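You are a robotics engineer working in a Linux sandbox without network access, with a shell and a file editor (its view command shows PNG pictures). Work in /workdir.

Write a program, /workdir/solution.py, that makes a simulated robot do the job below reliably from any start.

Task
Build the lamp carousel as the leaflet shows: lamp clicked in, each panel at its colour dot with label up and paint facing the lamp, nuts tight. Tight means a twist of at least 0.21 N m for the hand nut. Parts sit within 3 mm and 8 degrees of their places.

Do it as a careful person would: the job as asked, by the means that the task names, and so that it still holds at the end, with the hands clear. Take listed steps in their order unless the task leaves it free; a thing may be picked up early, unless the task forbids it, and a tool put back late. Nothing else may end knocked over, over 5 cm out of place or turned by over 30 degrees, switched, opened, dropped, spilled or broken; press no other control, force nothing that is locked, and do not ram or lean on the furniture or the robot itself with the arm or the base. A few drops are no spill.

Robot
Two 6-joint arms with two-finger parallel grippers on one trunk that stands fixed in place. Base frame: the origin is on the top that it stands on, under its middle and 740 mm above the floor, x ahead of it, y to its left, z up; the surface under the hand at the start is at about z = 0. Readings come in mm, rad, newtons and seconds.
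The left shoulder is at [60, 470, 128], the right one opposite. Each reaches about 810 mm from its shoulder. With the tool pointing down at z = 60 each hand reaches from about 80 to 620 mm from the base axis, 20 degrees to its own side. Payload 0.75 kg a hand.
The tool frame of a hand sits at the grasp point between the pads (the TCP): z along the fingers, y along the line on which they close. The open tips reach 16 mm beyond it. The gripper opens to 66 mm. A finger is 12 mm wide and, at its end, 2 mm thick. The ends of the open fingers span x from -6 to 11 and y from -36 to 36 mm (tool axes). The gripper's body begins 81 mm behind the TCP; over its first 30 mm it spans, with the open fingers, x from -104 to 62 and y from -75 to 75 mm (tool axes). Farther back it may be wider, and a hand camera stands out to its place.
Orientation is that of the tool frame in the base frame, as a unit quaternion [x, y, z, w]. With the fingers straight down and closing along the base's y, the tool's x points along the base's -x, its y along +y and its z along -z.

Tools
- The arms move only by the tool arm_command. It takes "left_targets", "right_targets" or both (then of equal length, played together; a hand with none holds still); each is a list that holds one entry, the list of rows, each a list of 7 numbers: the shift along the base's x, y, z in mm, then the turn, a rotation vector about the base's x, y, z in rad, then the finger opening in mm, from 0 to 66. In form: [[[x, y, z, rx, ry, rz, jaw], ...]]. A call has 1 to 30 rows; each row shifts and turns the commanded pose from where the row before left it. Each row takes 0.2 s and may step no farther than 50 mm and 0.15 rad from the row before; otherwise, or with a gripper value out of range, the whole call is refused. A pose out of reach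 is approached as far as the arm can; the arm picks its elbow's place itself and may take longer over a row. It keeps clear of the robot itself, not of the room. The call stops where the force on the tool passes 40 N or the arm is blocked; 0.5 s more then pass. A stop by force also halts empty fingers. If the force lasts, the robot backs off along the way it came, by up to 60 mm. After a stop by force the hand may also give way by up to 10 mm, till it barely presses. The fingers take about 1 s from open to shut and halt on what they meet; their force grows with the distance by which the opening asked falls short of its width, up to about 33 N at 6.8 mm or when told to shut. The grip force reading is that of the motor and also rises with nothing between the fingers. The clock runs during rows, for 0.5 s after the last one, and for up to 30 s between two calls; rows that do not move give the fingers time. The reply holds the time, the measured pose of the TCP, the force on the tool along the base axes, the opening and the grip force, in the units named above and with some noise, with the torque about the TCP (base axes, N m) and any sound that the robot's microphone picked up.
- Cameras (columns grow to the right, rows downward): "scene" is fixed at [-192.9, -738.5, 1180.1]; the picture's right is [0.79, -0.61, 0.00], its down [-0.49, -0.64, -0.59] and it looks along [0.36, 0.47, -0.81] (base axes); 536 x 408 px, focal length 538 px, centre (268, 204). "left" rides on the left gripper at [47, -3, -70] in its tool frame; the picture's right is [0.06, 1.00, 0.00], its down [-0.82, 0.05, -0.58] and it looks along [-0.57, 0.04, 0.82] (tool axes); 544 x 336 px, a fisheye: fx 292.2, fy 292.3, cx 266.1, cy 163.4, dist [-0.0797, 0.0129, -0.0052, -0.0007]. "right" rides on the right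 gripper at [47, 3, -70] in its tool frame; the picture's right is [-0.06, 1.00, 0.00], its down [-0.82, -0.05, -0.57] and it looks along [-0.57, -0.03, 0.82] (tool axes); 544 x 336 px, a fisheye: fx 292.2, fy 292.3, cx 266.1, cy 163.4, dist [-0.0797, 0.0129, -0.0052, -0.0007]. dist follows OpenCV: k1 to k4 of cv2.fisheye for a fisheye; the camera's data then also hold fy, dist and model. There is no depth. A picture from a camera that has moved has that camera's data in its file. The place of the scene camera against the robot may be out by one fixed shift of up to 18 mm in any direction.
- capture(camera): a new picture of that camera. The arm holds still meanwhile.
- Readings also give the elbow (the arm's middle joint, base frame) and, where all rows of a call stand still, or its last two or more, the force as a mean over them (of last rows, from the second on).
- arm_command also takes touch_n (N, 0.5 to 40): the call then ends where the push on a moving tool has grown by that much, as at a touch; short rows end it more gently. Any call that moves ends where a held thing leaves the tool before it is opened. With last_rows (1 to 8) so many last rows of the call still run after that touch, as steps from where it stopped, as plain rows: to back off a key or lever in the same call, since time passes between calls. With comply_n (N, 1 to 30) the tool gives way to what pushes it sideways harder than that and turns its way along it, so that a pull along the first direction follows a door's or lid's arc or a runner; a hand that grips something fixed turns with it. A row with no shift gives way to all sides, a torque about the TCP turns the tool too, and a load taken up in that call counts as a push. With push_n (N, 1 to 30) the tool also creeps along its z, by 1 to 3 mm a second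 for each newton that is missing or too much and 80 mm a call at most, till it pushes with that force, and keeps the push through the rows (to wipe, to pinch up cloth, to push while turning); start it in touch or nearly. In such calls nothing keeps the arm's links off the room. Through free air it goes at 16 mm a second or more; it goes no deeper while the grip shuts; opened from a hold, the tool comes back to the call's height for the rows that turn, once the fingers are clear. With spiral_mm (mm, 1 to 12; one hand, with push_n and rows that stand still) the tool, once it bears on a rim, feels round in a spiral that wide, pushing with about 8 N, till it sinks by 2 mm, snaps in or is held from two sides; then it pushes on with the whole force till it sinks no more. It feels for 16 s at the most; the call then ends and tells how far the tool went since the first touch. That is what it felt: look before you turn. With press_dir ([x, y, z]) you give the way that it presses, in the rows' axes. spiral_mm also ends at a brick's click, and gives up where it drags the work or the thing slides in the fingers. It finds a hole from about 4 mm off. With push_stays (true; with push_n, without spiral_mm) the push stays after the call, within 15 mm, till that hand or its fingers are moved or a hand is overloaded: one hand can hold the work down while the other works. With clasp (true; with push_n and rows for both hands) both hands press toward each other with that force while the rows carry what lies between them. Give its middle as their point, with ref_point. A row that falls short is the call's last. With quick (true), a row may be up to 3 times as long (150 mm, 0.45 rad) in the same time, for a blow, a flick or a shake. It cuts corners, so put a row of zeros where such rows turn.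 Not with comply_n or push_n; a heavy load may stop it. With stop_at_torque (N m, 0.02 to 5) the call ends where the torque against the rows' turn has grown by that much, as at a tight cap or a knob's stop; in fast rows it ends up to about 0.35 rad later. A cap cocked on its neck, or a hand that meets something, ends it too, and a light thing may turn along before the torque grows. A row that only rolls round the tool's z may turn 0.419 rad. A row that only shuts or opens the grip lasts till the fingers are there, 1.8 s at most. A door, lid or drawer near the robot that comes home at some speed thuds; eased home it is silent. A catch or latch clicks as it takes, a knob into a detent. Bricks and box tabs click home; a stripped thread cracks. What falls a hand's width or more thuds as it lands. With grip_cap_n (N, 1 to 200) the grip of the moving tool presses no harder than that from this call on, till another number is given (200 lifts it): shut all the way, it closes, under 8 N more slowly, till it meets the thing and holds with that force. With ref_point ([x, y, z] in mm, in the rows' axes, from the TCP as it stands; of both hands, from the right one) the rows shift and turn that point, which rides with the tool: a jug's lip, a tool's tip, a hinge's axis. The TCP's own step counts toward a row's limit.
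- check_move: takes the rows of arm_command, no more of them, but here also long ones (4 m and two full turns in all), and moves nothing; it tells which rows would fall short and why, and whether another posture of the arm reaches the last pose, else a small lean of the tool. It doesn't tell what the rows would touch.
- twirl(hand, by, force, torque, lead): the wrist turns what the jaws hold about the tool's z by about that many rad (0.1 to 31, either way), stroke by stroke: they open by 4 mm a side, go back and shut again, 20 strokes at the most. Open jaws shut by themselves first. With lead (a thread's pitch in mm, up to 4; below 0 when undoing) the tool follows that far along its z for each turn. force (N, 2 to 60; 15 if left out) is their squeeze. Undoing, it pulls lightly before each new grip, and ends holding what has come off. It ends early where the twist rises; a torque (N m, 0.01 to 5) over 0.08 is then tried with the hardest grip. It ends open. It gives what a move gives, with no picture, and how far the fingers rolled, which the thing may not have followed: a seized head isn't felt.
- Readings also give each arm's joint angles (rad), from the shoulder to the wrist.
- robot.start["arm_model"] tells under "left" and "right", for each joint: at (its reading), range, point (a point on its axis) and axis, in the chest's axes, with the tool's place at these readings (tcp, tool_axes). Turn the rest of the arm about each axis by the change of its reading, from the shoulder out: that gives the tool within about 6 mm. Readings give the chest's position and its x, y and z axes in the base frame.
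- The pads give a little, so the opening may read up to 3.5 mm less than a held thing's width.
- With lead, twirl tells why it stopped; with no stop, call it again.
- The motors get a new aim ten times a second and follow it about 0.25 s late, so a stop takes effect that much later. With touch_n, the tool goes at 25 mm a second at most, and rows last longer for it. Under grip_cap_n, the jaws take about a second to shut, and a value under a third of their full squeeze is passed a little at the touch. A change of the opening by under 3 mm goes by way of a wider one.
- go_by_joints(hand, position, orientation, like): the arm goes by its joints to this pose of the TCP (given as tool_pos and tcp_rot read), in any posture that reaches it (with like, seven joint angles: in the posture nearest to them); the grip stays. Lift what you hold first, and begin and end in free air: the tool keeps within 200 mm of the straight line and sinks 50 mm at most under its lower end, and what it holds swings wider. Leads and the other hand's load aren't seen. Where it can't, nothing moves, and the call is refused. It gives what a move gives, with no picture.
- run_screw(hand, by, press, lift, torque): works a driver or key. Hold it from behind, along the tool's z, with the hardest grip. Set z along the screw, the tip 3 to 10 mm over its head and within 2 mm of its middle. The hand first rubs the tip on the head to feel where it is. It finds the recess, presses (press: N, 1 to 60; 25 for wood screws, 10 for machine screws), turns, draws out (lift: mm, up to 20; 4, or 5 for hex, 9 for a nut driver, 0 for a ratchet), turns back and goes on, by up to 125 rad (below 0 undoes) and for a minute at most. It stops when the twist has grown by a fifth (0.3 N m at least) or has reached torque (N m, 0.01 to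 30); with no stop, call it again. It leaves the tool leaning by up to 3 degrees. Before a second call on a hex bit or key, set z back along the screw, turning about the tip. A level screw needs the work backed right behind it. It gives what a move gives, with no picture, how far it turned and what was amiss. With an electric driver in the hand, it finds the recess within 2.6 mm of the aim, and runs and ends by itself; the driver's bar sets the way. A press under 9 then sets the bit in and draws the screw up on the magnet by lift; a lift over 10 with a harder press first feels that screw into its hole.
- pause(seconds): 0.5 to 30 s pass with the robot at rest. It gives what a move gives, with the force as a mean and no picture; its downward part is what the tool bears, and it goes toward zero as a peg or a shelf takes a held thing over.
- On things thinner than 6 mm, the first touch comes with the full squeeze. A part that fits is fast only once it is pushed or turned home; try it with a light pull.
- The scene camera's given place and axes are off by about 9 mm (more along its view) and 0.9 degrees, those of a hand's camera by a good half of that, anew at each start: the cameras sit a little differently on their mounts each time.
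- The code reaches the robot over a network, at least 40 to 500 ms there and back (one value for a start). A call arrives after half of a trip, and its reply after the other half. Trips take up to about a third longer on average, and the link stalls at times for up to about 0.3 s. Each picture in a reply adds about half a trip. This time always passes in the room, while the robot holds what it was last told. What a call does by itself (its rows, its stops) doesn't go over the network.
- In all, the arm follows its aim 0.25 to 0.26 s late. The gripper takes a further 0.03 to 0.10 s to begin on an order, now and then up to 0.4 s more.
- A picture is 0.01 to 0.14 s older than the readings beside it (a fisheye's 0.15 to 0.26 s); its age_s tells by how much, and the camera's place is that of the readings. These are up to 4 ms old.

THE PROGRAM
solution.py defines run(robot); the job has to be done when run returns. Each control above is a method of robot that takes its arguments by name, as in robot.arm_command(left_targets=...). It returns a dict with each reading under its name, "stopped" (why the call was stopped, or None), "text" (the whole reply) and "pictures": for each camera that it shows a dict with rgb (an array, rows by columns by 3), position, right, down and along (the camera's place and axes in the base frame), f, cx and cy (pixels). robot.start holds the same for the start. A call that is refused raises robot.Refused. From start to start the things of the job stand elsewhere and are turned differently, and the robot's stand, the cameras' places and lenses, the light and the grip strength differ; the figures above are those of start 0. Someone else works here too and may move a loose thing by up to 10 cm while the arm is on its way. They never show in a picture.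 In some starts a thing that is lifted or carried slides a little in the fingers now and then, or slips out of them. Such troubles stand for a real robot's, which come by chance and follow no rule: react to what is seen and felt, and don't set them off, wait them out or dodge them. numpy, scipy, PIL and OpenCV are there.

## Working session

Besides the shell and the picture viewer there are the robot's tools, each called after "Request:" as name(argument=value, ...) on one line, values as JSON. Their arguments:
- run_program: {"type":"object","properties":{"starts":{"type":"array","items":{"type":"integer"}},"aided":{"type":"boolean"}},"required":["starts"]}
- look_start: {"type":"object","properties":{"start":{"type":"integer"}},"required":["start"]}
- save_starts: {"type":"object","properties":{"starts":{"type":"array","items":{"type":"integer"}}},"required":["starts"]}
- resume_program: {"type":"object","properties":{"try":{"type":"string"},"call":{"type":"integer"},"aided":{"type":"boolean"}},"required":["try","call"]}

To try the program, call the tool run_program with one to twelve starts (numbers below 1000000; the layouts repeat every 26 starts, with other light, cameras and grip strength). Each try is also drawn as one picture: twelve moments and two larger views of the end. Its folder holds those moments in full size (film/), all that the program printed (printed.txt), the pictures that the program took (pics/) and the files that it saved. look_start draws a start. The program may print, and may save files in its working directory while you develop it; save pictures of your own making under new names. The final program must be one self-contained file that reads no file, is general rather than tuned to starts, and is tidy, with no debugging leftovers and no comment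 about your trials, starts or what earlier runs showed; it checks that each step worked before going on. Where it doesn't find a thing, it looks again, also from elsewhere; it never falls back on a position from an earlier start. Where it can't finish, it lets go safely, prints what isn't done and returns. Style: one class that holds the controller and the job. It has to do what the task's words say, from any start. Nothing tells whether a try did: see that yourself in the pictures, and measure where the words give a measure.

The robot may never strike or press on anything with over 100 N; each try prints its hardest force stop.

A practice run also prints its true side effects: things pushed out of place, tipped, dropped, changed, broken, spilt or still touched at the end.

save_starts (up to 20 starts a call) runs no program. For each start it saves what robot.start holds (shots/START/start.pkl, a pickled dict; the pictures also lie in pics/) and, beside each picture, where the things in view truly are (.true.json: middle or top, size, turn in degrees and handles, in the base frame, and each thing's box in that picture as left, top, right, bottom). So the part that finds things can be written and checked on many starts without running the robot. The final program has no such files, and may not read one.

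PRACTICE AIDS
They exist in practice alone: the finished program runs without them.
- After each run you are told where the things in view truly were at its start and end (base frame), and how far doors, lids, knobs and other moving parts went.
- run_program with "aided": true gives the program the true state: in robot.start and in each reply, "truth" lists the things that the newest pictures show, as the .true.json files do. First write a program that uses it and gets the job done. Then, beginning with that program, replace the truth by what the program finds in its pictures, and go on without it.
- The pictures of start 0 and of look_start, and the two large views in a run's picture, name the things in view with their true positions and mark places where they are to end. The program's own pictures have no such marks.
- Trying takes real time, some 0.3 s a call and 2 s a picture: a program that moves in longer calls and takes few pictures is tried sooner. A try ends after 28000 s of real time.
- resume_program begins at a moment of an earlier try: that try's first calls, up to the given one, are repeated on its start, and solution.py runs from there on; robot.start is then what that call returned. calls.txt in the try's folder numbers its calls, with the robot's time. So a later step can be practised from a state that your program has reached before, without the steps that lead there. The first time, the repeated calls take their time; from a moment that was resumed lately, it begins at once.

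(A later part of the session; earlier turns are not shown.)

```bash
cd /workdir && sed -n 195,440p src/d_core.py
```

```text
            return False if len(found.edges) > 25 else None
        self.correct(thing, shot.arm.camera, found.twist, found.news)
        return True

    # ------------------------------------------------------------ moving

    @staticmethod
    def tool_reading(reply, side):
        return pose(Rotation.from_quat(reply[side + "_tcp_rot"]).as_matrix(), reply[side + "_tool_pos"])

    def read(self, reply):
        self.reply = reply
        self.clicked |= any(sound in str(reply.get("heard")) for sound in ("snap", "click"))
        for arm in self.arms.values():
            arm.opening = reply[arm.name + "_width"]
            self.set_joints(arm, solve_joints(arm.name, self.tool_reading(reply, arm.name))[0])

    def set_joints(self, arm, joints):
        """The farther an arm has moved, the less is known of its remaining error."""
        travel, arm.joints = length((joints - arm.joints) * (1.5, 1.5, 1, 1, 1, 0.4)), joints
        if travel > 0.004:
            keep, drift = np.exp(-0.02 - travel / 0.6), slice(arm.index.start + DRIFT.start, arm.index.stop)
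            arm.errors[DRIFT] *= keep
            self.cov[drift] *= keep
            self.cov[:, drift] *= keep
            self.cov[drift, drift] += np.diag(ARM_SIGMA[DRIFT] ** 2) * (1 - keep ** 2)

    def send(self, arm, commands, free=True, **options):
        """Commands a hand through these poses. In free air the outcome teaches how the joints lag."""
        rows = []
        for command in commands:
            last = rows[-1] if rows else arm.command
            twist = to_twist(inverse(last) @ within_reach(arm.name, command))
            count = 1 + int(max(length(twist[:3]) / 48, length(twist[3:]) / 0.145))
            rows += [last @ from_twist(twist * (k + 1) / count) for k in range(count)]
        for first in range(0, len(rows), 30):
            path, steps = [arm.command], []
            for row in rows[first:first + 30]:
                # The robot adds up rounded steps, so the same is done here.
                way = (row - path[-1])[:3, 3].round(1)
                turn = Rotation.from_matrix(row[:3, :3] @ path[-1][:3, :3].T).as_rotvec(degrees=True).round(2) * DEG
                path.append(pose(Rotation.from_rotvec(turn).as_matrix() @ path[-1][:3, :3], path[-1][:3, 3] + way))
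                steps.append([*way.tolist(), *turn.tolist(), arm.jaw])
            before, arm.command = arm.joints, path[-1]
            self.read(self.robot.arm_command(**{arm.name + "_targets": [steps]}, **options))
            if self.reply["stopped"] or any("out of reach" in key for key in self.reply):
                self.lose_commands()
                if arm.held and "left the tool" in str(self.reply["stopped"]):
                    self.lose(arm)
                raise RuntimeError(f"the {arm.name} arm stopped: {self.reply['stopped'] or 'out of reach'}")
            self.learn_lag(arm, before, solve_joints(arm.name, np.array(path))[0], np.array(steps)[:, 3:6].any(), free)

    @staticmethod
    def learn_lag(arm, joints, aims, turned, free):
        """Each joint trails its aim by sag and friction; what they don't explain is kept for the next short move."""
        sag, friction = trailing(arm.name, aims)
        arm.lag = arm.lag * (0 if turned else 0.83)
        for rest, width in zip(aims[1:] - sag[1:] - arm.lag, friction[1:]):
            joints = np.clip(joints, rest - width, rest + width)
        arm.lag += 0.6 * free * (joints - arm.joints)

    def lose_commands(self):
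        """After a stop the robot's commands are the poses that it measured then, which are only roughly known."""
        for arm in self.arms.values():
            arm.command, arm.in_step = chain(arm.name, arm.joints + 0.5 * trailing(arm.name, arm.joints)[0])[-1], False

    def regain_command(self, arm):
        """Once a hand is in free air, gives the robot its command as a whole pose, so that it is known again."""
        if not arm.in_step and self.room(arm, arm.joints, self.solids((arm, arm.held))) > 15:
            place, turn = arm.command[:3, 3], Rotation.from_matrix(arm.command[:3, :3]).as_quat()
            with suppress(self.robot.Refused):
                self.read(self.robot.go_by_joints(hand=arm.name, position=place.tolist(), orientation=turn.tolist()))
                arm.in_step = not self.reply["stopped"]

    def slide(self, arm, way, point=(0, 0, 0), pace=12.0, free=True):
        """Shifts a point of the tool frame along a straight line."""
        count = max(2, int(np.ceil(length(way) / pace)))
        self.trace(arm, np.outer(np.arange(1, count + 1) / count, way), point, free)

    def trace(self, arm, offsets, point, free):
        """Leads a point of the tool frame through these offsets without turning, making up for friction."""
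        command, joints, commands = arm.command, arm.joints, []
        for target in apply(self.frame(arm), point) + offsets:
            frames = chain(arm.name, joints, arm.errors)
            place, twists = apply(frames[-1], point), joint_twists(frames)
            effect = twists[:3] + np.cross(twists[3:].T, place).T
            step, (sag, friction) = target - place, trailing(arm.name, joints)
            for _ in range(2):
                command = pose(place=step) @ command
                aims = solve_joints(arm.name, pose(place=np.vstack([np.zeros(3), 0.01 * np.eye(3)])) @ command)[0]
                rest, slope = aims[0] - sag - 0.83 * arm.lag - joints, (aims[1:] - aims[0]).T / 0.01
                step = np.zeros(3)
                for _ in range(60):
                    lead = rest + slope @ step
                    change = lead - np.clip(lead, -friction, friction)
                    miss = target - place - effect @ change
                    if miss @ miss < 0.1 ** 2:
                        break
                    step = np.clip(step + 0.7 * miss, -20, 20)
            command, joints = pose(place=step) @ command, joints + change
            commands.append(command)
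        self.send(arm, commands + [command], free)

    def push(self, arm, way, pace=3.0):
        """Shifts only the command, so that the arm presses with about a newton for each mm that it can't follow."""
        count = max(1, int(np.ceil(length(way) / pace)))
        self.send(arm, [pose(place=way * (k + 1) / count) @ arm.command for k in range(count)], free=False)

    def settle(self, arm, goal, point=(0, 0, 0), within=0.5, tries=5):
        """Brings a point of the tool frame to a place. The height counts less."""
        for _ in range(tries):
            miss = goal - apply(self.frame(arm), point)
            if length(miss * (1, 1, 0.3)) < within:
                break
            self.slide(arm, miss, point)
            if length(miss) > 6.5 and (goal - apply(self.frame(arm), point)) @ miss > 0.85 * miss @ miss:
                raise RuntimeError(f"something is in the way of the {arm.name} hand")

    def set_jaw(self, arm, jaw, force=200):
        arm.jaw = float(np.clip(jaw, 0, 66))
        self.send(arm, [arm.command], free=False, grip_cap_n=force)

    @staticmethod
    def joints_for(arm, tools):
        """The joint readings at which the hand truly has these poses, and how far from its limits the arm is then."""
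        guess = tools
        for _ in range(3):
            joints = solve_joints(arm.name, guess)[0]
            guess = tools @ inverse(chain(arm.name, joints, arm.errors)[-1]) @ chain(arm.name, joints)[-1]
        joints, stretch = solve_joints(arm.name, guess)
        return joints, np.minimum(stretch - 4, 100 * np.minimum(joints - JOINT_LOW, JOINT_HIGH - joints).min(-1))

    @staticmethod
    def room(arm, joints, solids, opening=None, load=None):
        """The least gap between a hand, with its forearm and the balls that it carries, and the solids."""
        opening = max(arm.jaw, arm.opening * bool(arm.held)) if opening is None else opening
        own = np.vstack([finger_balls(opening), balls(hand_solids(opening))] + ([] if load is None else [load]))
        frames = chain(arm.name, joints, arm.errors)
        forearm = apply(frames[3], np.outer((150, 200, 250, 300), Z))
        centres = np.concatenate([apply(frames[7], own[:, :3]), forearm], -2)
        return clearance(centres, np.r_[own[:, 3], [45] * 4], solids)

    def travel(self, arm, tool, optional=False):
        """Takes a hand to a pose through free air. Tells whether there was a way.

        Unless the move is optional, the other arm makes room for it.
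        """
        self.regain_command(arm)
        path = self.route(arm, tool)
        if path is None and not optional and self.park(self.other(arm), optional=True):
            path = self.route(arm, tool)
        if path is None:
            if optional:
                return False
            self.misfits.append((arm.name, tool))
            raise RuntimeError(f"the {arm.name} arm has no free way")
        steps = []
        for a, b in zip(path, path[1:]):
            fine = np.linspace(a, b, 60)
            tools = chain(arm.name, fine)[-1]
            turns = Rotation.from_matrix(tools[1:, :3, :3] @ np.swapaxes(tools[:-1, :3, :3], 1, 2)).magnitude()
            ways = length(np.diff(tools[:, :3, 3], axis=0))
            effort = np.r_[0, np.cumsum(np.maximum(ways / 30, turns / 0.1) + 1e-6)]
            count = int(effort[-1]) + 3
            done = np.cumsum(np.minimum(1, (np.minimum(np.arange(count), np.arange(count)[::-1]) + 1) / 2.5))
            leg = np.interp(done / done[-1] * effort[-1], effort, np.linspace(0, 1, 60))[:, None] * (b - a) + a
            sag, friction = trailing(arm.name, leg)
            steps.append(leg + sag + friction * np.clip((b - a) / 0.004, -1, 1))
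        self.send(arm, chain(arm.name, np.vstack(steps + [steps[-1][-1:]]))[-1])
        self.regain_command(arm)
        return True

    def route(self, arm, tool):
        """A chain of free straight legs in joint space, found by growing a tree of legs from each end; or None."""
        start, (goal, reach), solids = arm.joints, self.joints_for(arm, tool), self.solids((arm, arm.held))
        load = balls(placed(arm.held.local, SOLIDS[arm.held.kind])) if arm.held else None
        if min(reach, self.room(arm, goal, self.solids((arm, *self.things)), load=load)) < -3:
            return None
        ends, weights = np.array([start, goal]), np.array([550, 500, 400, 250, 250, 90])
        end_tools, end_room = chain(arm.name, ends, arm.errors)[-1], self.room(arm, ends, solids, load=load)

        def free_share(a, b):
            """How much of a leg keeps the margin, which is narrower near the ends."""
            shares = np.linspace(0, 1, int(length((a - b) * weights) / 9) + 3)[1:]
            for part in np.array_split(shares, 1 + len(shares) // 16):
                joints = a + part[:, None] * (b - a)
                tools = chain(arm.name, joints, arm.errors)[-1]
                away = length((tools[:, None, :3, 3] - end_tools[:, :3, 3]) * (1, 1, 0.15))
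                need = np.minimum(margin, (end_room - 1.5 + margin / 130 * away).min(1))
                clear = (self.room(arm, joints, solids, load=load) > need) & (steepness(tools) > -0.1)
                if not clear.all():
                    return max(part[clear.argmin()] - 2 * shares[0], 0)
            return 1

        def grow(tree, target):
            path = min(tree, key=lambda each: length((each[-1] - target) * weights))
            share = free_share(path[-1], target)
            if share > 0:
                path = path + [path[-1] + share * (target - path[-1])]
                tree.append(path)
            return path, share

        def shortened(path):
            for k in range(len(path) - 2, 0, -1):
                if free_share(path[k - 1], path[k + 1]) == 1:
                    del path[k]
            return path

        for margin, count in ((22, 80), (12, 160), (6, 400)):
            if free_share(start, goal) == 1:
                return ends
            trees = [[start]], [[goal]]
            for k, target in enumerate(self.waypoints(arm, ends, count)):
                path = grow(trees[k % 2], target)[0]
                rest, share = grow(trees[1 - k % 2], path[-1])
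                if share == 1:
                    path = shortened(shortened(path + rest[-2::-1]))
                    return path[::-1] if k % 2 else path
        return None

    def waypoints(self, arm, ends, count):
        """Postures to try on the way: above and behind each of the two ends in turn, then random ones."""
        lifts = [shift(0, 0, up) @ chain(arm.name, ends)[-1] @ shift(0, 0, -back)
                 for up, back in ((30, 0), (70, 0), (120, 0), (0, 60), (170, 0))]
        share, size = np.clip(self.rng.uniform(-0.7, 1.7, (count, 1)), 0, 1), self.rng.uniform(0.2, 1, (count, 1))
        tools = chain(arm.name, ends[0] + share * (ends[1] - ends[0]))[-1]
        inward = unit((SHOULDER[arm.name] - tools[:, :3, 3]) * (1, 1, 0))
        offsets = self.rng.normal(size=(count, 3)) * 70 + 190 * Z + inward * self.rng.uniform(-40, 200, (count, 1))
        joints = solve_joints(arm.name, np.vstack([*lifts, pose(place=size * offsets) @ tools]))[0]
        joints[-count:] += size * self.rng.normal(size=(count, 6)) * (0, 0, 0, 0.2, 0.25, 0.3)
        return np.clip(joints, np.maximum(JOINT_LOW, (-9, -9, 0.55, -9, -9, -9)), JOINT_HIGH)
```

```bash
cd /workdir && cat src/g_job.py
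```

```text
    # ------------------------------------------------------------ the job

    def free_spots(self, thing):
        """Seats on the bare table that both arms reach best."""
        spots = lattice(range(60, 480, 35), range(-210, 220, 35), [0])
        room = clearance(spots[:, None] + np.outer((60, 110), Z), 0, self.solids_round(thing), 60)
        spots = spots[(room > 55) & (clearance(spots[:, None] + 45 * Z, 0, self.solids_round(thing), 60) > 44.9)]
        reach = np.maximum(*(length(spots - shoulder) for shoulder in SHOULDER.values()))
        return [seat_on(None, pose(place=spot), 0) for spot in spots[np.argsort(reach)[:24:2]]]

    def click_in(self, arm):
        """Presses the lamp home. A click between two moves isn't heard, so without one it gets a light pull."""
        for _ in range(3):
            for _ in range(4):
                if not self.clicked:
                    self.push(arm, -3 * Z)
            if self.clicked or self.holds_fast(arm):
                return
            self.slide(arm, -6 * Z, PINCH, free=False)
        raise RuntimeError("the lamp didn't click")

    def fetch(self, thing, seat, stops):
        """Gets a part into a hand, by a grip with which it can go to its seat or to one of the stops."""
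        if not any(arm.held is thing for arm in self.arms.values()):
            self.move = self.plan(thing, seat, stops)
            if self.move.merit < 0.01 and thing.seat.slack:
                self.move = max(self.move, self.rescue(thing, seat), key=lambda move: move.merit)
            self.note("===", thing.name, self.move.arm.name, "merit", round(self.move.merit, 3), "lean", round(np.arccos(-self.move.grip[2, 2] * 0.99999) / DEG), "final" if self.move.seat is seat else "relay" if self.move.seat else "rescue", apply(self.move.grip, PINCH))
            if self.move.merit <= 0:
                raise RuntimeError(f"no grip brings the {thing.name} to its place")
            self.park(self.other(self.move.arm))
            self.take(thing, self.move)
        if thing.kind == "panel" and thing.seat.slack:
            self.check_paint(self.move.arm)
        for _ in range(4):
            self.move.seat = self.destination(self.move, [seat, *stops])
            if self.move.seat:
                return
            self.hand_over(self.move.arm, [seat, *stops])
        self.lay_down(self.move.arm)
        raise RuntimeError(f"no hand got a good hold of the {thing.name}")

    def carry(self, thing, seat, stops):
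        """One move of a part, to its seat or to a stop on the way there."""
        self.fetch(thing, seat, stops)
        arm, self.clicked = self.move.arm, False
        local = self.put(arm, self.move.seat)
        if self.move.seat is seat and thing.kind == "nut":
            arm.held, thing.seat = None, seat
            self.assume(thing, self.base, shift(*local[:2, 3], THREAD_START - LEAD * thing.turned)
                        @ spin(2, heading(self.relative(thing, self.base)[:3, 0])), (0.3, 0.3, 0.3, 0.005, 0.005, 0.1))
            return
        if self.move.seat is seat and thing.kind == "lamp":
            self.click_in(arm)
        self.release(arm, self.move.seat, local)
        self.inspect(thing, local, arm)

    def inspect(self, thing, local, arm):
        """Checks that a part has stayed where a hand let go of it."""
        lookers = [self.other(arm), arm, arm, self.other(arm)] if thing.parent else [arm, arm]
        for k, looker in enumerate(lookers):
            if k >= len(lookers) / 2:
                self.watch(looker, thing, self.base)
            shot = self.snap(looker)
            self.see(shot, self.base)
            if self.see(shot, thing, 0.52, spread(2, 2, 6, 0.03, 0.03, 0.03)):
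                self.note("left", k, to_twist(inverse(local) @ thing.local) * np.repeat([1, 1 / DEG], 3))
                self.real(thing)
                if not thing.parent or (thing.local - local)[2, 3] < 4:
                    return
        thing.seat = seat_on(thing.parent, local, thing.seat.gates[0])
        raise RuntimeError(f"the {thing.name} hasn't stayed in place")

    def back_off(self, arm):
        """Opens a hand that carries nothing, and draws a hand out from between the parts."""
        arm.lag = np.zeros(6)
        if arm.held and not self.feels(arm):
            self.lose(arm)
        if arm.held is None and arm.jaw < 1:
            self.set_jaw(arm, arm.opening + 12)
        if self.room(arm, arm.joints, self.solids_round(arm.held)) < 15:
            self.slide(arm, 35 * (Z if arm.held else -self.frame(arm)[:3, 2]), PINCH, free=False)

    def regroup(self, thing):
        """After a mishap: frees the hands, looks over the table and finds again whatever has moved."""
        for arm in self.arms.values():
            with suppress(RuntimeError):
                self.back_off(arm)
        shots = []
        missing = [each for each in self.things
                   if each.kind in MARKS and each.kind in EDGES and each.parent is None and each is not thing]
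        for views in OVERLOOKS:
            shots += self.overlook(views)
            missing = [each for each in missing if not self.find_again(shots, each)]
            if not any(each is self.base for each in missing) and self.recover(shots, thing):
                self.fell_at = None
                return
        raise LookupError(f"lost sight of the {'base' if any(each is self.base for each in missing) else thing.name}")

    def find_again(self, shots, thing):
        """Tells whether a thing on the table is where it was, or else has been found elsewhere."""
        count = self.confirm(shots, thing)
        if thing is not self.base:
            return count != 0 or not thing.seat.slack and self.find(shots, thing.kind, thing)
        if not count:
            self.loosen(thing, 9 * SHIFTED)
        return count or self.confirm(shots, thing) or self.find_base(shots)

    def find_load(self, arm):
        """Has the other hand find a held part anew, unless it is small. Tells whether its pose is known."""
        thing, found = arm.held, [self.unseen < 4]
        self.centre(arm)
        if thing.kind not in SQUAT:
            self.hold_up(arm, 200 + 2 * MIDDLE[thing.kind], Z, Z)
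            shots = self.views_of(thing, apply(self.frame(thing), MIDDLE[thing.kind] * Z), 3, 170, 280)
            for shot in self.review(shots):
                self.notice_slide(arm, shot)
                found.append(self.see(shot, thing, 0.6, self.play(arm, 8, 4, 0.3, 0.2)))
            if thing.kind == "ring" and any(found[1:]):
                self.find_holes(shots, thing)
        return any(found)

    def recover(self, shots, thing):
        """Makes sure of the part that is wanted, be it in a hand, where it stood, or wherever it has fallen."""
        for arm in self.arms.values():
            if arm.held is thing:
                if self.find_load(arm):
                    return True
                self.lay_down(arm)
        if self.fell_at is not None:
            return self.hunt(shots, thing, self.fell_at)
        middle = apply(self.frame(thing), MIDDLE[thing.kind] * Z)
        if not thing.seat.slack:
            shots += self.views_of(thing, middle, 3, 250, 350)
            loose = thing.kind in MARKS and thing.parent is None
            if self.confirm(shots[-3:], thing) or loose and self.find(shots, thing.kind, thing):
                return True
        return self.hunt(shots, thing, middle)

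    def fit(self, thing, seat, stops=()):
        """Brings a part to its seat, going on from wherever a mishap leaves it."""
        trouble, moves, self.misfits = None, 0, []
        for _ in range(10):
            try:
                if trouble:
                    self.regroup(thing)
                trouble = None
                if thing.seat is not seat:
                    spots = self.free_spots(thing) if thing.kind in STANDS_ALONE else []
                    self.carry(thing, seat, [*stops, *spots] if moves < 2 else [])
                    moves += 1
                if thing.seat is seat:
                    if thing.kind == "panel":
                        self.stand_upright(thing)
                    if thing.kind == "nut":
                        self.screw_down(thing, self.move)
                    return
            except RuntimeError as mishap:
                self.note("MISHAP", mishap)
                print(f"Trying again: {mishap}.")
                trouble, moves = mishap, 0
                self.misfits += [(arm.name, self.frame(arm)) for arm in self.arms.values() if self.fell_at is None]
        raise RuntimeError(f"gave up on the {thing.name}")

    def fit_alike(self, kind, seats, relay):
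        """Brings like parts to their seats, the one that is hardest to reach first."""
        parts = self.named(kind)
        seats = sorted(seats, key=lambda seat: self.plan(parts[0], seat).merit)
        for k, seat in enumerate(seats):
            part = max(parts, key=lambda each: self.plan(each, seat, self.free_spots(each)[:4] * (not relay)).merit)
            parts = [each for each in parts if each is not part]
            self.fit(part, seat, seats[k + 1:] * relay)
            self.to_do.remove(kind)

    def go_round(self, slots):
        """Sees to all panels again before the ring covers them, until none has had to be nudged in a whole round."""
        for _ in range(3):
            self.nudged = False
            for name, slot in slots.items():
                self.fit(*self.named(name), slot)
            if not self.nudged:
                return

    def build(self):
        """The steps of the leaflet, in its order."""
        self.survey()
        slots = {colour + " panel": seat_on(self.base, slot, HOLDER_TOP - PLATE) for colour, slot in SLOTS.items()}
        seats = {"lamp": seat_on(self.base, shift(0, 0, PLATE), SOCKET_TOP - PLATE),
                 "narrow tube": seat_on(self.base, shift(0, 0, PLATE), 126, SOCKET_TOP - PLATE),
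                 "wide tube": seat_on(self.base, shift(0, 0, PLATE), 126, HUB_TOP - PLATE),
                 "lid": seat_on(self.base, shift(0, 0, 123), 19), **slots}
        while self.to_do[0] in seats:
            name = self.to_do[0]
            stops = [slots[each] for each in self.to_do[1:] if each in slots and name in slots]
            self.fit(*self.named(name), seats[name], stops)
            self.to_do.remove(name)
        round_rods = [seat_on(self.base, rod @ shift(0, 0, PLATE), ROD_TOP - PLATE, near=10) for rod in RODS]
        self.fit_alike("spacer", round_rods, relay=True)
        self.go_round(slots)
        self.fit(*self.named("ring"), seat_on(self.base, shift(0, 0, RING_TOP - 6), ROD_TOP - RING_TOP + 6))
        self.to_do.remove("ring")
        on_rods = [seat_on(self.base, rod @ shift(0, 0, ROD_TOP - 3), 3, lean=7 * DEG) for rod in RODS]
        self.fit_alike("nut", on_rods, relay=False)
        self.to_do = [name for name in slots if abs(self.lean_of(*self.named(name))) > TIPPED]
        if self.to_do:
            raise RuntimeError("no hand reaches a panel that has tipped under the ring")

    def withdraw(self):
        """Puts back or lays down what a hand still holds, and takes both hands away. Each has two tries."""
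        for arm in 2 * [self.left, self.right]:
            with suppress(RuntimeError, self.robot.Refused):
                if arm.held and self.feels(arm) and not arm.held.seat.slack:
                    self.release(arm, arm.held.seat, self.put(arm, arm.held.seat))
            with suppress(RuntimeError, self.robot.Refused):
                self.back_off(arm)
                if arm.held:
                    self.lay_down(arm)
                self.park(arm)

    def work(self):
        try:
            self.build()
            print("The carousel is built.")
        except (RuntimeError, LookupError, self.robot.Refused) as reason:
            self.note(__import__("traceback").format_exc())
            print(f"Stopped: {reason}. Not done: {', '.join(self.to_do)}.")
        self.withdraw()


def run(robot):
    Builder(robot).work()
```

```bash
cd /workdir && ls runs/035_start285/pics | tail -330 | head -40; cat runs/035_start285/pics/$(ls runs/035_start285/pics | grep json | tail -1); echo; sed -n 1,200p src/e_hands.py
```

```text
445_right.json
445_right.png
448_left.json
448_left.png
450_left.json
450_left.png
457_left.json
457_left.png
460_left.json
460_left.png
462_right.json
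462_right.png
464_left.json
464_left.png
465_right.json
465_right.png
472_left.json
472_left.png
473_right.json
473_right.png
478_right.json
478_right.png
482_left.json
482_left.png
485_left.json
485_left.png
487_left.json
487_left.png
494_left.json
494_left.png
497_left.json
497_left.png
499_right.json
499_right.png
501_left.json
501_left.png
502_right.json
502_right.png
512_left.json
512_left.png
{"position": [360.3, 274.8, 409.4], "right": [0.5532, -0.8325, 0.0313], "down": [-0.7769, -0.5019, 0.3803], "along": [-0.3008, -0.2347, -0.9244], "f": 292.2, "cx": 266.1, "cy": 163.4, "fy": 292.3, "dist": [-0.0797, 0.0129, -0.0052, -0.0007], "model": "fisheye", "age_s": 0.161}

    # ------------------------------------------------------------ choosing grips and views

    def other(self, arm):
        return self.right if arm is self.left else self.left

    def merit(self, arm, tools, rise, opening, solids):
        """How comfortable each tool pose is, also when drawn back or raised; below zero it is of no use."""
        flat = tools.reshape(-1, 4, 4)
        joints, margin = self.joints_for(arm, np.array([flat, flat @ shift(0, 0, -HOVER), shift(0, 0, rise) @ flat]))
        margin, room = margin.min(0), np.zeros(len(flat))
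        room[(margin > 0) & (steepness(flat) > 0)] = 12
        for postures in joints:
            good = np.flatnonzero(room > 1.5)
            if len(good):
                room[good] = np.minimum(room[good], self.room(arm, postures[good], solids, opening))
        out = np.sqrt(np.clip(margin / 30, 0, 1)) * (abs(room) / 12) ** 0.7
        out *= (1 - 0.03 * joints[0, :, 5] ** 2) * (1 - 0.1 * joints[0, :, 3] ** 2)
        for side, tool in self.misfits:
            out *= 1 - 0.8 * (side == arm.name) * np.exp(-(((flat - tool)[:, :3] * (2, 2, 2, 0.015)) ** 2).sum((1, 2)))
        return np.where(room > 1.5, out, -1).reshape(tools.shape[:-2])

    def seat_merit(self, arm, thing, seat, options=None):
        """The merit of each of these grips, or of the usual ones, for each turn of a part that sits in a seat."""
        hold = HOLDS[thing.kind]
        options = hold.grips if options is None else options
        tools = self.frame(seat.parent) @ seat.local @ hold.turns[:, None] @ options @ shift(0, 0, -seat.slack)
        merit = self.merit(arm, tools, seat.gates[0] + 8, min(hold.opening, hold.width + 10), self.solids_round(thing))
        return merit * np.exp(-(np.arccos(np.clip(-options[:, 2, 2], -1, 1)) / seat.lean) ** 2)

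    def plan(self, thing, seat, stops=(), least=0.25):
        """The next move that brings a part to a seat, by way of one of the stops if need be."""
        hold = HOLDS[thing.kind]
        upright = hold.grips[:, 2, 2] ** 2 * np.where(hold.grips[:, 2, 0] > 0.01, 0.9, 1)

        def merits(place):
            return [self.seat_merit(arm, thing, place) for arm in self.arms.values()]

        def lifting(frame, place):
            return merits(seat_on(None, frame, place.gates[0] + 10, slack=place.slack))

        def hop(start, end, place):
            moves = []
            for arm, here, there in zip(self.arms.values(), start, end):
                merit = np.maximum(here.max(0), 0) * np.maximum(there.max(0), 0) * upright
                best = merit.argmax()
                grip = hold.turns[here[:, best].argmax()] @ hold.grips[best]
                moves.append(Record(merit=merit[best], arm=arm, hold=hold, grip=grip, seat=place))
            return max(moves, key=lambda move: move.merit)

        start, end = lifting(self.frame(thing), thing.seat), merits(seat)
        moves = [hop(start, end, seat)]
        for stop in stops if moves[0].merit < least else ():
            middle = lifting(self.frame(stop.parent) @ stop.local, stop)
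            moves.append(hop(start, middle, stop))
            moves[-1].merit = 0.6 * min(moves[-1].merit, hop(middle, end, seat).merit)
        return max(moves, key=lambda move: move.merit)

    def destination(self, move, seats):
        """The seat that a held part can go to with the grip as it truly is, the first one for choice, or None."""
        thing, usual, grip = move.arm.held, HOLDS[move.arm.held.kind], inverse(move.arm.held.local)
        if length(apply(grip, PINCH) - apply(move.grip, PINCH)) < 7 and length(grip[2, :3] - move.grip[2, :3]) < 0.15:
            if move.seat:
                return move.seat
            grip = move.grip
        if move.hold.width != usual.width or apply(grip, PINCH)[2] < apply(usual.grips[0], PINCH)[2] - 25:
            return None
        merits = [self.seat_merit(move.arm, thing, seat, grip[None]).max() * (0.4 if k else 1)
                  for k, seat in enumerate(seats)]
        return seats[np.argmax(merits)] if max(merits) > 1e-3 else None

    def expected_news(self, arm, thing, camera, solids):
        """What a picture from this camera pose would tell about a thing."""
        edges, frame = self.visible_edges(thing, camera, solids), inverse(camera) @ self.frame(thing)
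        edges = edges[in_view(arm.window, project(arm.window.lens, apply(frame, edges[:, :3])))]
        if len(edges) < 15:
            return np.zeros((6, 6))
        _, normals, slope = edge_geometry(arm.window, edges, frame)
        return edge_news(slope, normals, np.full(len(edges), 0.5), np.zeros(len(edges)))[0]

    def viewpoints(self, arm, point, solids, near=140, far=280):
        """Tool poses in free air from which the camera has a point in view, the nearest first."""
        found, low, high = np.zeros((0, 4, 4)), (-np.pi, -0.2, 0.25, -0.2, near), (np.pi, 1.1, 0.65, 0.2, far)
        for _ in range(8):
            yaw, lean, off, aside, distance = self.rng.uniform(low, high, (500, 5)).T
            target = arm.camera.local[:3, 3] + distance[:, None] * unit(np.c_[-np.sin(off), aside, np.cos(off)])
            tools = pose(place=point) @ pointing(yaw, lean) @ pose(place=-target)
            joints, margin = self.joints_for(arm, tools)
            good = (margin > 8) & (abs(joints[:, 5]) < 2.2) & (abs(joints[:, 3]) < 1.6)
            if good.any():
                found = np.vstack([found, tools[good][self.room(arm, joints[good], solids, 66) > 24]])
            if len(found) > 20:
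                break
        return found[np.argsort(length((found @ arm.camera.local)[:, :3, 3] - point))]

    def watch(self, arm, thing, anchor, room_for=()):
        """Takes a hand to a new place, where its camera tells most about the foot of a thing against another one."""
        frame, prior = self.frame(thing), self.doubt(thing, anchor) + np.diag(np.repeat([1, 0.01], 3) ** 2)
        tools = self.viewpoints(arm, frame[:3, 3], self.solids((arm,)) + list(room_for))
        tools = tools[np.unique((np.linspace(0, 1, 24, endpoint=False) ** 1.5 * len(tools)).astype(int))[:len(tools)]]
        hiding = [self.solids((arm, each), cameras=True) for each in (thing, anchor)]
        carry, costs = adjoint(self.relative(anchor, thing)), []
        for camera in tools @ arm.camera.local:
            own, others = (self.expected_news(arm, each, camera, hides) for each, hides in zip((thing, anchor), hiding))
            own *= clarity(thing.kind, apply(inverse(frame), camera[:3, 3]))
            own *= min(1, length((camera - self.frame(arm.camera))[:3, 3]) / 90) ** 3
            vague = np.diag(np.repeat([3, 0.02], 3) ** -2.0)
            noise = np.linalg.inv(own + 1e-4 * vague) + carry @ np.linalg.inv(others + vague) @ carry.T
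            left = prior - prior @ np.linalg.solve(prior + noise, prior)
            costs.append(np.diag(left) @ (1, 1, 0.3, 900, 900, 900 * (len(HOLDS[thing.kind].turns) < 24)))
        return any(self.visit(arm, tool) for tool in tools[np.argsort(costs)[:4]])

    def visit(self, arm, tool):
        """Takes a hand to a viewpoint and gets empty fingers out of the picture. Tells whether there was a way."""
        arrived = self.travel(arm, tool, optional=True)
        if arrived and arm.held is None and arm.jaw < 60:
            self.set_jaw(arm, 66)
        return arrived

    def park(self, arm, optional=False):
        """Takes a hand back towards its own shoulder, high above the work. Tells whether it has moved."""
        tool = shift(250, arm.side * 370, 290) @ pointing(-arm.side * 0.5, 0)
        return length(self.frame(arm)[:3, 3] - tool[:3, 3]) > 20 and self.travel(arm, tool, optional)

    def hold_up(self, arm, height, axis, way):
        """Holds a part over the middle of the table for the other hand to look at, with one axis turned some way."""
        yaw, lean, roll = self.rng.uniform((0.5, 0, -3), (2, 1.3, 3), (200, 3)).T
        tools = shift(290, arm.side * 60, height) @ pointing(-arm.side * yaw, lean) @ spin(2, roll)
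        frames, merit = tools @ arm.held.local, self.merit(arm, tools, 0, arm.opening, self.solids_round(arm.held))
        merit *= np.exp(3 * frames[:, :3, :3] @ axis @ way) * self.gaps_under(arm.held, frames).clip(0)
        self.park(self.other(arm))
        self.travel(arm, tools[merit.argmax()])

    # ------------------------------------------------------------ taking and putting

    def servo(self, arm, goal, point, look, near, turn_within):
        """Moves and looks until a hand is near the pose that goal() gives, nearest at one point of its tool frame."""
        for step in range(5):
            tool = goal()
            miss = length((apply(tool, point) - apply(self.frame(arm), point)) * (1, 1, 0.4))
            if miss > 20 or step < 3 and length(to_twist(inverse(self.frame(arm)) @ tool)[3:]) > turn_within:
                self.travel(arm, tool)
            elif step and miss < near:
                return
            self.settle(arm, apply(tool, point), point, near / 2, 2)
            look()

    def locate(self, arm, thing):
        """Finds a thing in a new picture. It may have been shifted a little, or what it stands in may have."""
        shot = self.snap(arm)
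        if thing.seat.slack or thing is self.other(arm).held:
            found = self.see(shot, thing, 0.45, tumbled(thing.kind, 4, 0.04))
        elif thing.parent is None:
            found = self.see(shot, thing, 0.5, SHIFTED + (thing.kind == "nut") * spread(0, 0, 0, 0, 0, 0.25))
        else:
            under = None if thing.kind == "nut" else self.see(shot, thing.parent, 0.45, SHIFTED)
            found = self.see(shot, thing, 0.45)
            if under is not None:
                found = under
            elif found is False:
                self.loosen(thing.parent, SHIFTED)
                found = self.see(shot, thing, 0.6)
        if not found:
            raise RuntimeError(f"the {thing.name} isn't where it was")

    def approach(self, thing, move):
        """Brings the open fingers round a thing, or as far round a fallen one as the table lets them."""
        arm, blocked = move.arm, thing.seat.slack > 0 and thing.parent is None
        arm.hold, arm.jaw = move.hold, float(move.hold.opening)
        self.servo(arm, lambda: self.frame(thing) @ move.grip @ shift(0, 0, -HOVER), PINCH,
                   lambda: self.locate(arm, thing), 8, 1.5 * DEG)
        for back, within in ((22, 3), (thing.seat.slack + 1, 0.8)) if blocked else ((22, 3), (7, 2), (0, 0.8)):
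            self.settle(arm, apply(self.frame(thing) @ move.grip, PINCH - back * Z), PINCH, within, 4)
        if blocked:
            rest = apply(self.frame(thing) @ move.grip, PINCH) - apply(self.frame(arm), PINCH)
            self.slide(arm, rest, PINCH, 4, False)

    def shut_on(self, arm, thing, force):
        self.set_jaw(arm, 0, force)
        if not self.feels(arm):
            raise RuntimeError(f"the fingers missed the {thing.name}")

    def take(self, thing, move):
        self.approach(thing, move)
        self.shut_on(move.arm, thing, move.hold.force)
        self.grasped(move.arm, thing)
        rise = thing.seat.gates[0] + self.headroom(thing)
        self.settle(move.arm, apply(self.frame(move.arm), PINCH) + rise * Z, PINCH, 2, 2)
        self.check_load(move.arm, self.snap(move.arm))

    @staticmethod
    def headroom(thing):
        """How high a held part is carried over things. It may slide down, and droop if held far from its middle."""
        return 20 + 0.25 * length(apply(inverse(thing.local), PINCH)[:2])

    @staticmethod
    def feels(arm):
        return max(arm.hold.width - 5, 0.8) < arm.opening < arm.hold.width + 3

    def grasped(self, arm, thing):
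```

```bash
cd /workdir && grep -n "def within_reach" -B2 -A22 src/a_geom.py; grep -n "def solve_joints" -A42 src/a_geom.py; grep -n "JOINT_LOW\|JOINT_HIGH\|^SHOULDER\|^PARK\|^OVERLOOKS" -A1 src/*.py | head -40; sed -n 100,125p src/d_core.py; sed -n 160,176p src/f_survey.py; sed -n 240,262p src/f_survey.py; sed -n 64,135p src/g_fallen.py
```

```text
136-
137-
138:def within_reach(side, tool):
139-    """A tool pose, drawn back to the shoulder if the arm would have to stretch fully for it."""
140-    outward = unit(tool[:3, 3] - WRIST_TO_TOOL * tool[:3, 2] - SHOULDER[side])
141-    return pose(place=outward * min(0, solve_joints(side, tool)[1] - 2)) @ tool
142-
143-
144-def trailing(side, joints):
145-    """How far the command has to lead each joint against the arm's weight, and how much more against friction."""
146-    frames, load = chain(side, joints), np.zeros(np.shape(joints))
147-    for k, axis in enumerate(JOINT_AXES):
148-        for link, mass in MASSES.items():
149-            lever = frames[link][..., :3, 3] - frames[k + 1][..., :3, 3]
150-            load[..., k] += (link > k + 1) * mass * (np.cross(lever, Z) * frames[k + 1][..., :3, axis]).sum(-1)
151-    return SOFTNESS * load, FRICTION + LOAD_FRICTION * abs(load)
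152-
153-
154-# ---------------------------------------------------------------- solids
155-
156-def box(x, y, z):
157-    """A box between the given limits along each axis."""
158-    limits = np.array([x, y, z], float)
159-    return Record(frame=pose(place=limits.mean(1)), half=abs(np.diff(limits)[:, 0]) / 2, round=False)
160-
124:def solve_joints(side, tool):
125-    """The joint angles for a tool pose, and how much farther the arm could stretch."""
126-    wrist = tool[..., :3, 3] - WRIST_TO_TOOL * tool[..., :3, 2] - SHOULDER[side]
127-    upper, fore, knee = length(UPPER_ARM), length(FOREARM), np.arctan2(UPPER_ARM[0], UPPER_ARM[2])
128-    span, swing = length(wrist), heading(wrist)
129-    bend = np.arccos(np.clip((span ** 2 - upper ** 2 - fore ** 2) / (2 * upper * fore), -1, 1))
130-    lift = np.arctan2(length(wrist[..., :2]), wrist[..., 2])
131-    lift = lift - np.arctan2(fore * np.sin(bend), upper + fore * np.cos(bend))
132-    rest = spin(1, -lift - bend) @ spin(2, -swing) @ tool
133-    joints = (swing, lift - knee, bend + knee, heading(rest[..., :3, 2]), np.arccos(np.clip(rest[..., 2, 2], -1, 1)),
134-              np.arctan2(rest[..., 2, 1], -rest[..., 2, 0]))
135-    return np.stack(joints, -1), upper + fore - span
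136-
137-
138-def within_reach(side, tool):
139-    """A tool pose, drawn back to the shoulder if the arm would have to stretch fully for it."""
140-    outward = unit(tool[:3, 3] - WRIST_TO_TOOL * tool[:3, 2] - SHOULDER[side])
141-    return pose(place=outward * min(0, solve_joints(side, tool)[1] - 2)) @ tool
142-
143-
144-def trailing(side, joints):
145-    """How far the command has to lead each joint against the arm's weight, and how much more against friction."""
146-    frames, load = chain(side, joints), np.zeros(np.shape(joints))
147-    for k, axis in enumerate(JOINT_AXES):
148-        for link, mass in MASSES.items():
149-            lever = frames[link][..., :3, 3] - frames[k + 1][..., :3, 3]
150-            load[..., k] += (link > k + 1) * mass * (np.cross(lever, Z) * frames[k + 1][..., :3, axis]).sum(-1)
151-    return SOFTNESS * load, FRICTION + LOAD_FRICTION * abs(load)
152-
153-
154-# ---------------------------------------------------------------- solids
155-
156-def box(x, y, z):
157-    """A box between the given limits along each axis."""
158-    limits = np.array([x, y, z], float)
159-    return Record(frame=pose(place=limits.mean(1)), half=abs(np.diff(limits)[:, 0]) / 2, round=False)
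160-
161-
162-def drum(radius, bottom, top):
163-    half = np.array([radius, radius, (top - bottom) / 2])
164-    return Record(frame=shift(0, 0, (bottom + top) / 2), half=half, round=True)
165-
166-
src/a_geom.py:93:SHOULDER = {"left": np.array([60, 470, 128.]), "right": np.array([60, -470, 128.])}
src/a_geom.py-94-UPPER_ARM, FOREARM, WRIST_TO_TOOL = np.array([59.55, 0, 300]), np.array([0, 0, 300.]), 199.7
--
src/a_geom.py:96:JOINT_LOW = np.array([-2.9, -1.75, 0.3, -2.95, 0.3, -2.95])
src/a_geom.py:97:JOINT_HIGH = np.array([2.9, 1.17, 2.95, 2.95, 2.13, 2.95])
src/a_geom.py-98-# The errors of an arm: its stand, joint zeros, two links, and a rest that changes with the posture.
--
src/c_parts.py:290:OVERLOOKS = (((230, 430, 90, -10), (120, 300, 20, -5), (300, 180, 70, 0), (330, 260, 150, -10)),
src/c_parts.py-291-             ((400, 400, 40, -5), (60, 230, 80, 0), (180, 130, 10, -5), (260, 420, -40, -10)),
--
src/d_core.py:325:        return joints, np.minimum(stretch - 4, 100 * np.minimum(joints - JOINT_LOW, JOINT_HIGH - joints).min(-1))
src/d_core.py-326-
--
src/d_core.py:425:        return np.clip(joints, np.maximum(JOINT_LOW, (-9, -9, 0.55, -9, -9, -9)), JOINT_HIGH)
        """Takes in that these measures of a thing's twist against another should be those of the twist given."""
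        weighted = np.atleast_2d(slopes) / np.reshape(sigma, (-1, 1))
        news = weighted.T @ weighted
        self.correct(thing, other, np.linalg.solve(np.linalg.inv(self.doubt(thing, other)) + news, news @ twist), news)

    def solids(self, skip=(), cameras=False):
        """Everything that takes up room, in the base frame; for cameras, everything that hides something."""
        out = [] if cameras else ROBOT_SOLIDS + self.walls
        for thing in self.things:
            if not any(thing is each for each in skip):
                out += placed(self.frame(thing), SOLIDS[thing.kind])
        for arm in self.arms.values():
            if not any(arm is each for each in skip):
                frames = chain(arm.name, arm.joints, arm.errors)
                out += placed(frames[7], hand_solids(arm.opening) + finger_solids(arm.opening))
                out += placed(frames[3], [drum(48, -40, 340)])
        return out

    def solids_round(self, thing, cameras=False):
        """The solids without this thing and without the arms."""
        return self.solids((thing, self.left, self.right), cameras)

    # ------------------------------------------------------------ seeing

    @staticmethod
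    def camera_reading(picture):
            self.stand = self.stand or self.add("ring stand", frame, np.zeros(6))
            self.stand.local = frame

    def overlook(self, views):
        """Pictures of the table from the free hands, high above it."""
        shots = []
        for arm in self.arms.values():
            self.park(arm)
        for arm in self.arms.values():
            for x, y, yaw, lean in views:
                tool = shift(x, arm.side * y, 330) @ pointing(-arm.side * yaw * DEG, lean * DEG)
                if arm.held is None and self.visit(arm, tool):
                    shots.append(self.snap(arm))
            self.park(arm)
        return shots

    def survey(self):
            shots = [self.look_at(apply(rack.local, 70 * Z), 220, 330, liking)]
            self.confirm(shots, rack)
        raise RuntimeError("couldn't tell the panels apart")

    def look_at(self, point, near, far, liking):
        """A picture of a point by a free hand, from where the camera's place is liked best."""
        views = [(liking((tool @ arm.camera.local)[:3, 3]), arm, tool) for arm in self.arms.values() if arm.held is None
                 for tool in self.viewpoints(arm, point, self.solids((arm,)), near, far)]
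        for _, arm, tool in sorted(views, key=lambda view: -view[0])[:5]:
            if self.visit(arm, tool):
                return self.snap(arm)
        raise RuntimeError("found no place to look from")
        frames[:, 2, 3] -= np.minimum(apply(frames, skin)[..., 2].min(1), 0)
        return [frame @ inverse(middle) for frame in climb(score, frames, skin, self.rng)]

    def views_of(self, thing, point, count, near, far):
        """Pictures of a point from different sides."""
        shots, ways = [], []
        solids = self.solids([thing] + [arm for arm in self.arms.values() if arm.held is None], cameras=True)

        def liking(eye):
            way = unit(eye - point)
            novelty = min([0.7, *(length(way - other) for other in ways)])
            return novelty + 0.8 * way[2] - hidden(eye, point[None], solids)[0]

        for _ in range(count):
            shots.append(self.look_at(point, near, far, liking))
            ways.append(unit(self.camera_of(shots[-1])[:3, 3] - point))
            for each in self.things:
                if each.kind in ("base", "panel rack", "lamp rack"):
                    self.see(shots[-1], each)
        return shots

    def best_fit(self, shots, thing, start):
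        """Lays a part's edges on pictures, leaving the belief as it is. Returns the share that fits, and the pose."""
        believed = self.things + [self.left.camera, self.right.camera]
        cov, parent, frames = self.cov.copy(), thing.parent, [each.local for each in believed]
        errors = self.left.errors.copy(), self.right.errors.copy()
        self.assume(thing, None, start, np.zeros(6))
        self.loosen(thing, tumbled(thing.kind, 4, 0.05))
        self.confirm(shots, thing)
        matches = [found for shot in self.review(shots) if (found := self.match(shot, thing))]
        share = sum(found.fits.sum() for found in matches) / (20 + sum(len(found.fits) + 5 for found in matches))
        frame = thing.local
        self.cov, thing.parent, (self.left.errors, self.right.errors) = cov, parent, errors
        for each, local in zip(believed, frames):
            each.local = local
        self.note("fit", round(share, 2), apply(frame, MIDDLE[thing.kind] * Z).round(), round(tilt(frame) / DEG), "gap", self.gaps_under(thing, frame).round(1))
        return share, frame

    def ranked_fits(self, shots, thing, starts):
        """The poses that a part's edges lead to from these, the best first. It can't be where a like part is."""
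        middle, fits = MIDDLE[thing.kind] * Z, [self.best_fit(shots, thing, start) for start in starts]
        others = [apply(self.frame(each), middle) for each in self.things
                  if each.kind == thing.kind and each is not thing]
        return [frame for share, frame in sorted(fits, key=lambda fit: -fit[0])
                if share > 0.45 and all(length(apply(frame, middle) - other) > 12 for other in others)]

    def hunt(self, shots, thing, place):
        """Looks round a place for a part that may lie in any way. Tells whether it was found."""
        shots[:0] = self.views_of(thing, place * (1, 1, 0) + 30 * Z, 4, 280, 380)
        parent, local, middle = thing.parent, thing.local, MIDDLE[thing.kind] * Z
        for frame in self.ranked_fits(shots, thing, [self.frame(thing), *self.likely_poses(shots, thing, place)]):
            self.assume(thing, None, frame, np.zeros(6))
            self.loosen(thing, tumbled(thing.kind, 3, 0.04))
            if not self.confirm(shots, thing):
                continue
            near = 220 if thing.kind == "ring" else 150
            close = self.views_of(thing, apply(thing.local, middle), 3, near, near + 80)
            if thing.kind in SQUAT:
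                starts = [thing.local, *pose(place=apply(thing.local, middle)) @ ATTITUDES @ pose(place=-middle)]
                self.assume(thing, None, [*self.ranked_fits(close, thing, starts), thing.local][0], np.zeros(6))
            self.loosen(thing, tumbled(thing.kind, 2, 0.03))
            if not self.confirm(close, thing):
                continue
            ends = np.outer((0, 2), middle)
            if parent and (length(apply(thing.local, ends) - apply(self.frame(parent) @ local, ends)) < (3, 7)).all():
                self.attach(thing, parent)
            else:
                self.accept_fallen(close, thing)
            return True
        self.assume(thing, parent, local, (1, 1, 1, 0.01, 0.01, 0.01))
        return False
```

```bash
cd /workdir && cat > solution.py <<'EOF'
def run(robot):
    for k, v in robot.start.items():
        if k != "pictures":
            print(k, ":", str(v)[:900])
EOF
cat tmp/mk.sh tmp/j_plain.py; sed -n 1,60p src/x_dev.py
```

```text
cd /workdir; cat tmp/common.py tmp/j.py > tmp/job.py; python3 tools/build.py tmp/job.py; python3 -c "import ast;ast.parse(open('solution.py').read())"; date
def run(robot):
    dev_run(robot, lambda b: b.work())


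# ================= dev harness
import pickle, time, os, traceback, copy
cv2.setNumThreads(1)
np.set_printoptions(precision=2, suppress=True, linewidth=220)


def tilt(frame):
    return np.arccos(np.clip(frame[2, 2], -1, 1))


class Tap:
    def __init__(s, robot):
        s.r = robot; s.start = robot.start; s.Refused = getattr(robot, 'Refused', KeyError); s.n = 0; s.log = []; s.truth = {}; s.events = []; s.t = 0; s.fr = []

    def __getattr__(s, name):
        if name.startswith('_'): raise AttributeError(name)
        def call(**k):
            r = getattr(s.r, name)(**k); s.n += 1; s.t = r.get('time_s', s.t)
            if r.get('heard') or r.get('stopped'): s.events.append((s.n, r.get('heard'), r.get('stopped')))
            s.log.append((s.n, name, k, {a: b for a, b in r.items() if a != 'pictures'}))
            if 'truth' in r and name == 'capture': s.truth = r['truth']
            return r
        return call


def overlay(shot, marks, sc=2):
    im = cv2.resize(shot.lens['rgb'][:, :, ::-1], None, fx=sc, fy=sc, interpolation=cv2.INTER_CUBIC).copy()
    for name, uv, fits in marks:
        for p, f in zip(uv, fits):
            cv2.circle(im, tuple(np.round(((p + 0.5) * sc - 0.5) * 16).astype(int)), 14, (0, 255, 0) if f > .5 else (255, 0, 255), -1, cv2.LINE_AA, 4)
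    return cv2.rotate(im, cv2.ROTATE_180)


class Dev(Builder):
    quiet = False; files = True

    def __init__(s, robot):
        s.out = open('dev.txt', 'a') if s.files else None; s.shot = None
        Builder.__init__(s, robot if isinstance(robot, Tap) else Tap(robot))

    def note(s, *a):
        while getattr(s.robot, 'events', None): s.note('EVENT', s.robot.events.pop(0))
        t = f'[{s.robot.n} {s.robot.t:.0f}s cpu{time.process_time():.0f}] ' + ' '.join(str(x) for x in a)
        if s.out: s.out.write(t + '\n'); s.out.flush()
        elif not s.quiet: print(t)

    def state(s):
        return {k: v for k, v in s.__dict__.items() if k not in ('robot', 'out', 'shot')}

    def flush_shot(s):
        if s.shot is not None and s.files:
            os.makedirs('ov', exist_ok=True); cv2.imwrite(f'ov/{s.shot.n:04d}.jpg', overlay(s.shot, s.shot.marks), [1, 88])
        s.shot = None

    def prepare(s, arm, picture):
        s.flush_shot()
        if s.files:
            os.makedirs('st', exist_ok=True); pickle.dump((s.state(), arm.name, picture), open(f'st/{s.robot.n:04d}.pkl', 'wb'))
```

Request:
resume_program(try="035_start285", call=851)

```text
start 285: the program ran to its end; ended at 1657 s after 0 calls; force stops 0; side effects: none; picture: runs/036_start285/film.png
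truly, at the start (base frame, mm): carousel base middle [308.0, 32.0, 77.0], turned 90.0 degrees; red exposure panel middle [229.0, 298.0, 68.0], turned -73.0 degrees; yellow exposure panel middle [138.0, 336.0, 68.0], turned -73.0 degrees; blue exposure panel middle [174.0, 217.0, 68.0], turned -73.0 degrees; orange exposure panel middle [247.0, 239.0, 68.0], turned -73.0 degrees; green exposure panel middle [160.0, 278.0, 68.0], turned -73.0 degrees; purple exposure panel middle [211.0, 358.0, 68.0], turned -73.0 degrees; narrow filter tube middle [83.0, 60.0, 57.0], turned 116.0 degrees; wide filter tube middle [171.0, -191.0, 57.0], turned -90.0 degrees; filter lid middle [384.0, -132.0, 9.0], turned -130.0 degrees; spacer tube middle [268.0, -186.0, 67.0], turned -84.0 degrees; spacer tube middle [274.0, -238.0, 67.0], turned -84.0 degrees; spacer tube middle [280.0, -290.0, 67.0], turned -84.0 degrees; top ring middle [428.0, 341.0, 17.0], turned -95.0 degrees; xenon lamp middle [263.0, -134.0, 69.0], turned -84.0 degrees; hand nut middle [163.0, -43.0, 8.0], turned 157.0 degrees
truly, at the end (base frame, mm): carousel base middle [307.0, 31.0, 77.0], turned 89.0 degrees; red exposure panel middle [270.0, 99.0, 76.0], turned 29.0 degrees; yellow exposure panel middle [229.0, 32.0, 76.0], turned 89.0 degrees; blue exposure panel middle [267.0, -36.0, 76.0], turned 149.0 degrees; orange exposure panel middle [345.0, -38.0, 76.0], turned -152.0 degrees; green exposure panel middle [386.0, 29.0, 76.0], turned -91.0 degrees; purple exposure panel middle [348.0, 98.0, 76.0], turned -31.0 degrees; wide filter tube middle [307.0, 31.0, 73.0], turned -107.0 degrees; filter lid middle [307.0, 31.0, 132.0], turned -71.0 degrees; spacer tube middle [310.0, 123.0, 77.0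], turned -108.0 degrees; spacer tube middle [226.0, -13.0, 77.0], turned -1.0 degrees; spacer tube middle [387.0, -17.0, 77.0], turned -74.0 degrees; top ring middle [308.0, 31.0, 141.0], turned -152.0 degrees; xenon lamp middle [307.0, 31.0, 79.0], turned -92.0 degrees; hand nut middle [163.0, -43.0, 8.0], turned 157.0 degrees; hand nut middle [387.0, -18.0, 152.0], turned 157.0 degrees
 -0.045, 1.759, 0.01]
left_elbow: [-9.4, 507.5, 421.7]
right_tool_pos: [-62.8, -356.8, 68.9]
right_tcp_rot: [0.96, -0.223, 0.153, 0.069]
right_contact_force: [0.0, 1.8, 0.5]
right_torque: [-0.03, 0.02, 0.06]
right_width: 43.5
right_gripper_force: 0.1
right_joint angles: [2.424, -0.227, 0.0, 2.426, -0.023, 1.281, -0.251]
right_elbow: [68.6, -476.3, 431.8]
right hand out of reach, approached as far as the arm can: row 16 (row 16: the arm would meet the robot's body; short by 5.0 mm and 0.035 rad)
right joints allow a turn about the tool's z of: [3.316, -2.793]
chest position: [-0.2, -0.1, 128.1]
chest axes: [[1.0, 0.0, 0.0], [0.0, 1.0, 0.0], 
time_s : 1657.4
left_tool_pos : [256.3, 369.4, 288.9]
left_tcp_rot : [0.244, 0.969, 0.017, 0.021]
left_contact_force : [1.2, -0.6, -0.3]
left_torque : [0.01, 0.04, 0.01]
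left_width : 65.9
left_gripper_force : 0.0
left_joint angles : [0.513, -0.456, 0.0, 1.808, -0.045, 1.759, 0.01]
left_elbow : [-9.4, 507.5, 421.7]
right_tool_pos : [-62.8, -356.8, 68.9]
right_tcp_rot : [0.96, -0.223, 0.153, 0.069]
right_contact_force : [0.0, 1.8, 0.5]
right_torque : [-0.03, 0.02, 0.06]
right_width : 43.5
right_gripper_force : 0.1
right_joint angles : [2.424, -0.227, 0.0, 2.426, -0.023, 1.281, -0.251]
right_elbow : [68.6, -476.3, 431.8]
right hand out of reach, approached as far as the arm can : row 16 (row 16: the arm would meet the robot's body; short by 5.0 mm and 0.035 rad)
right joints allow a turn about the tool's z of : [3.316, -2.793]
chest position : [-0.2, -0.1, 128.1]
chest axes : [[1.0, 0.0, 0.0], [0.0, 1.0, 0.0], [0.0, 0.0, 1.0]]
arm_model : {'left': {'at': [0.93864, 0.4564, 0.0, 0.96395, 0.0007, 1.74515, 0.93218], 'range': [[-3.05433, 3.05433], [-1.81514, 1.22173], [0.0, 0.0], [0.03491, 3.10669], [-3.05433, 3.05433], [-1.8326, 2.19911], [-3.05433, 3.05433]], 'point': [[60.0, 470.0, -48.0], [60.0, 470.0, 0.0], [60.0, 470.0, 0.0], [169.7, 320.2, 243.1], [286.5, 160.7, 273.1], [344.9, 80.9, 288.0], [343.4, 82.9, 183.3]], 'axis': [[0.0, 0.0, -1.0], [0.8068, 0.5908, 0.0], [0.0, 0.0, 0.0], [0.8068, 0.5908, 0.0], [-0.5842, 0.7977, -0.1499], [0.8069, 0.5907, -0.0007], [0.0147, -0.0188, 0.9997]], 'slides': [False, False, False, False, False, False, False], 'tcp': [342.1, 84.6, 88.4], 'tool_axes': [[-0.9999, 0.0057, 0.014], [0.0059, 0.9998, 0.0187], [-0.0139, 0.0188, -0.9997]]}, 'right': {'at': [0.67806, -0.00785, 0.0, 1.61199, -0.00035, 1.55614, 0.67248], 'range': [[-3.05433, 3.05433], [-1.81514, 1.22173], [0.0, 0.0], [0.03491, 3.10
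```

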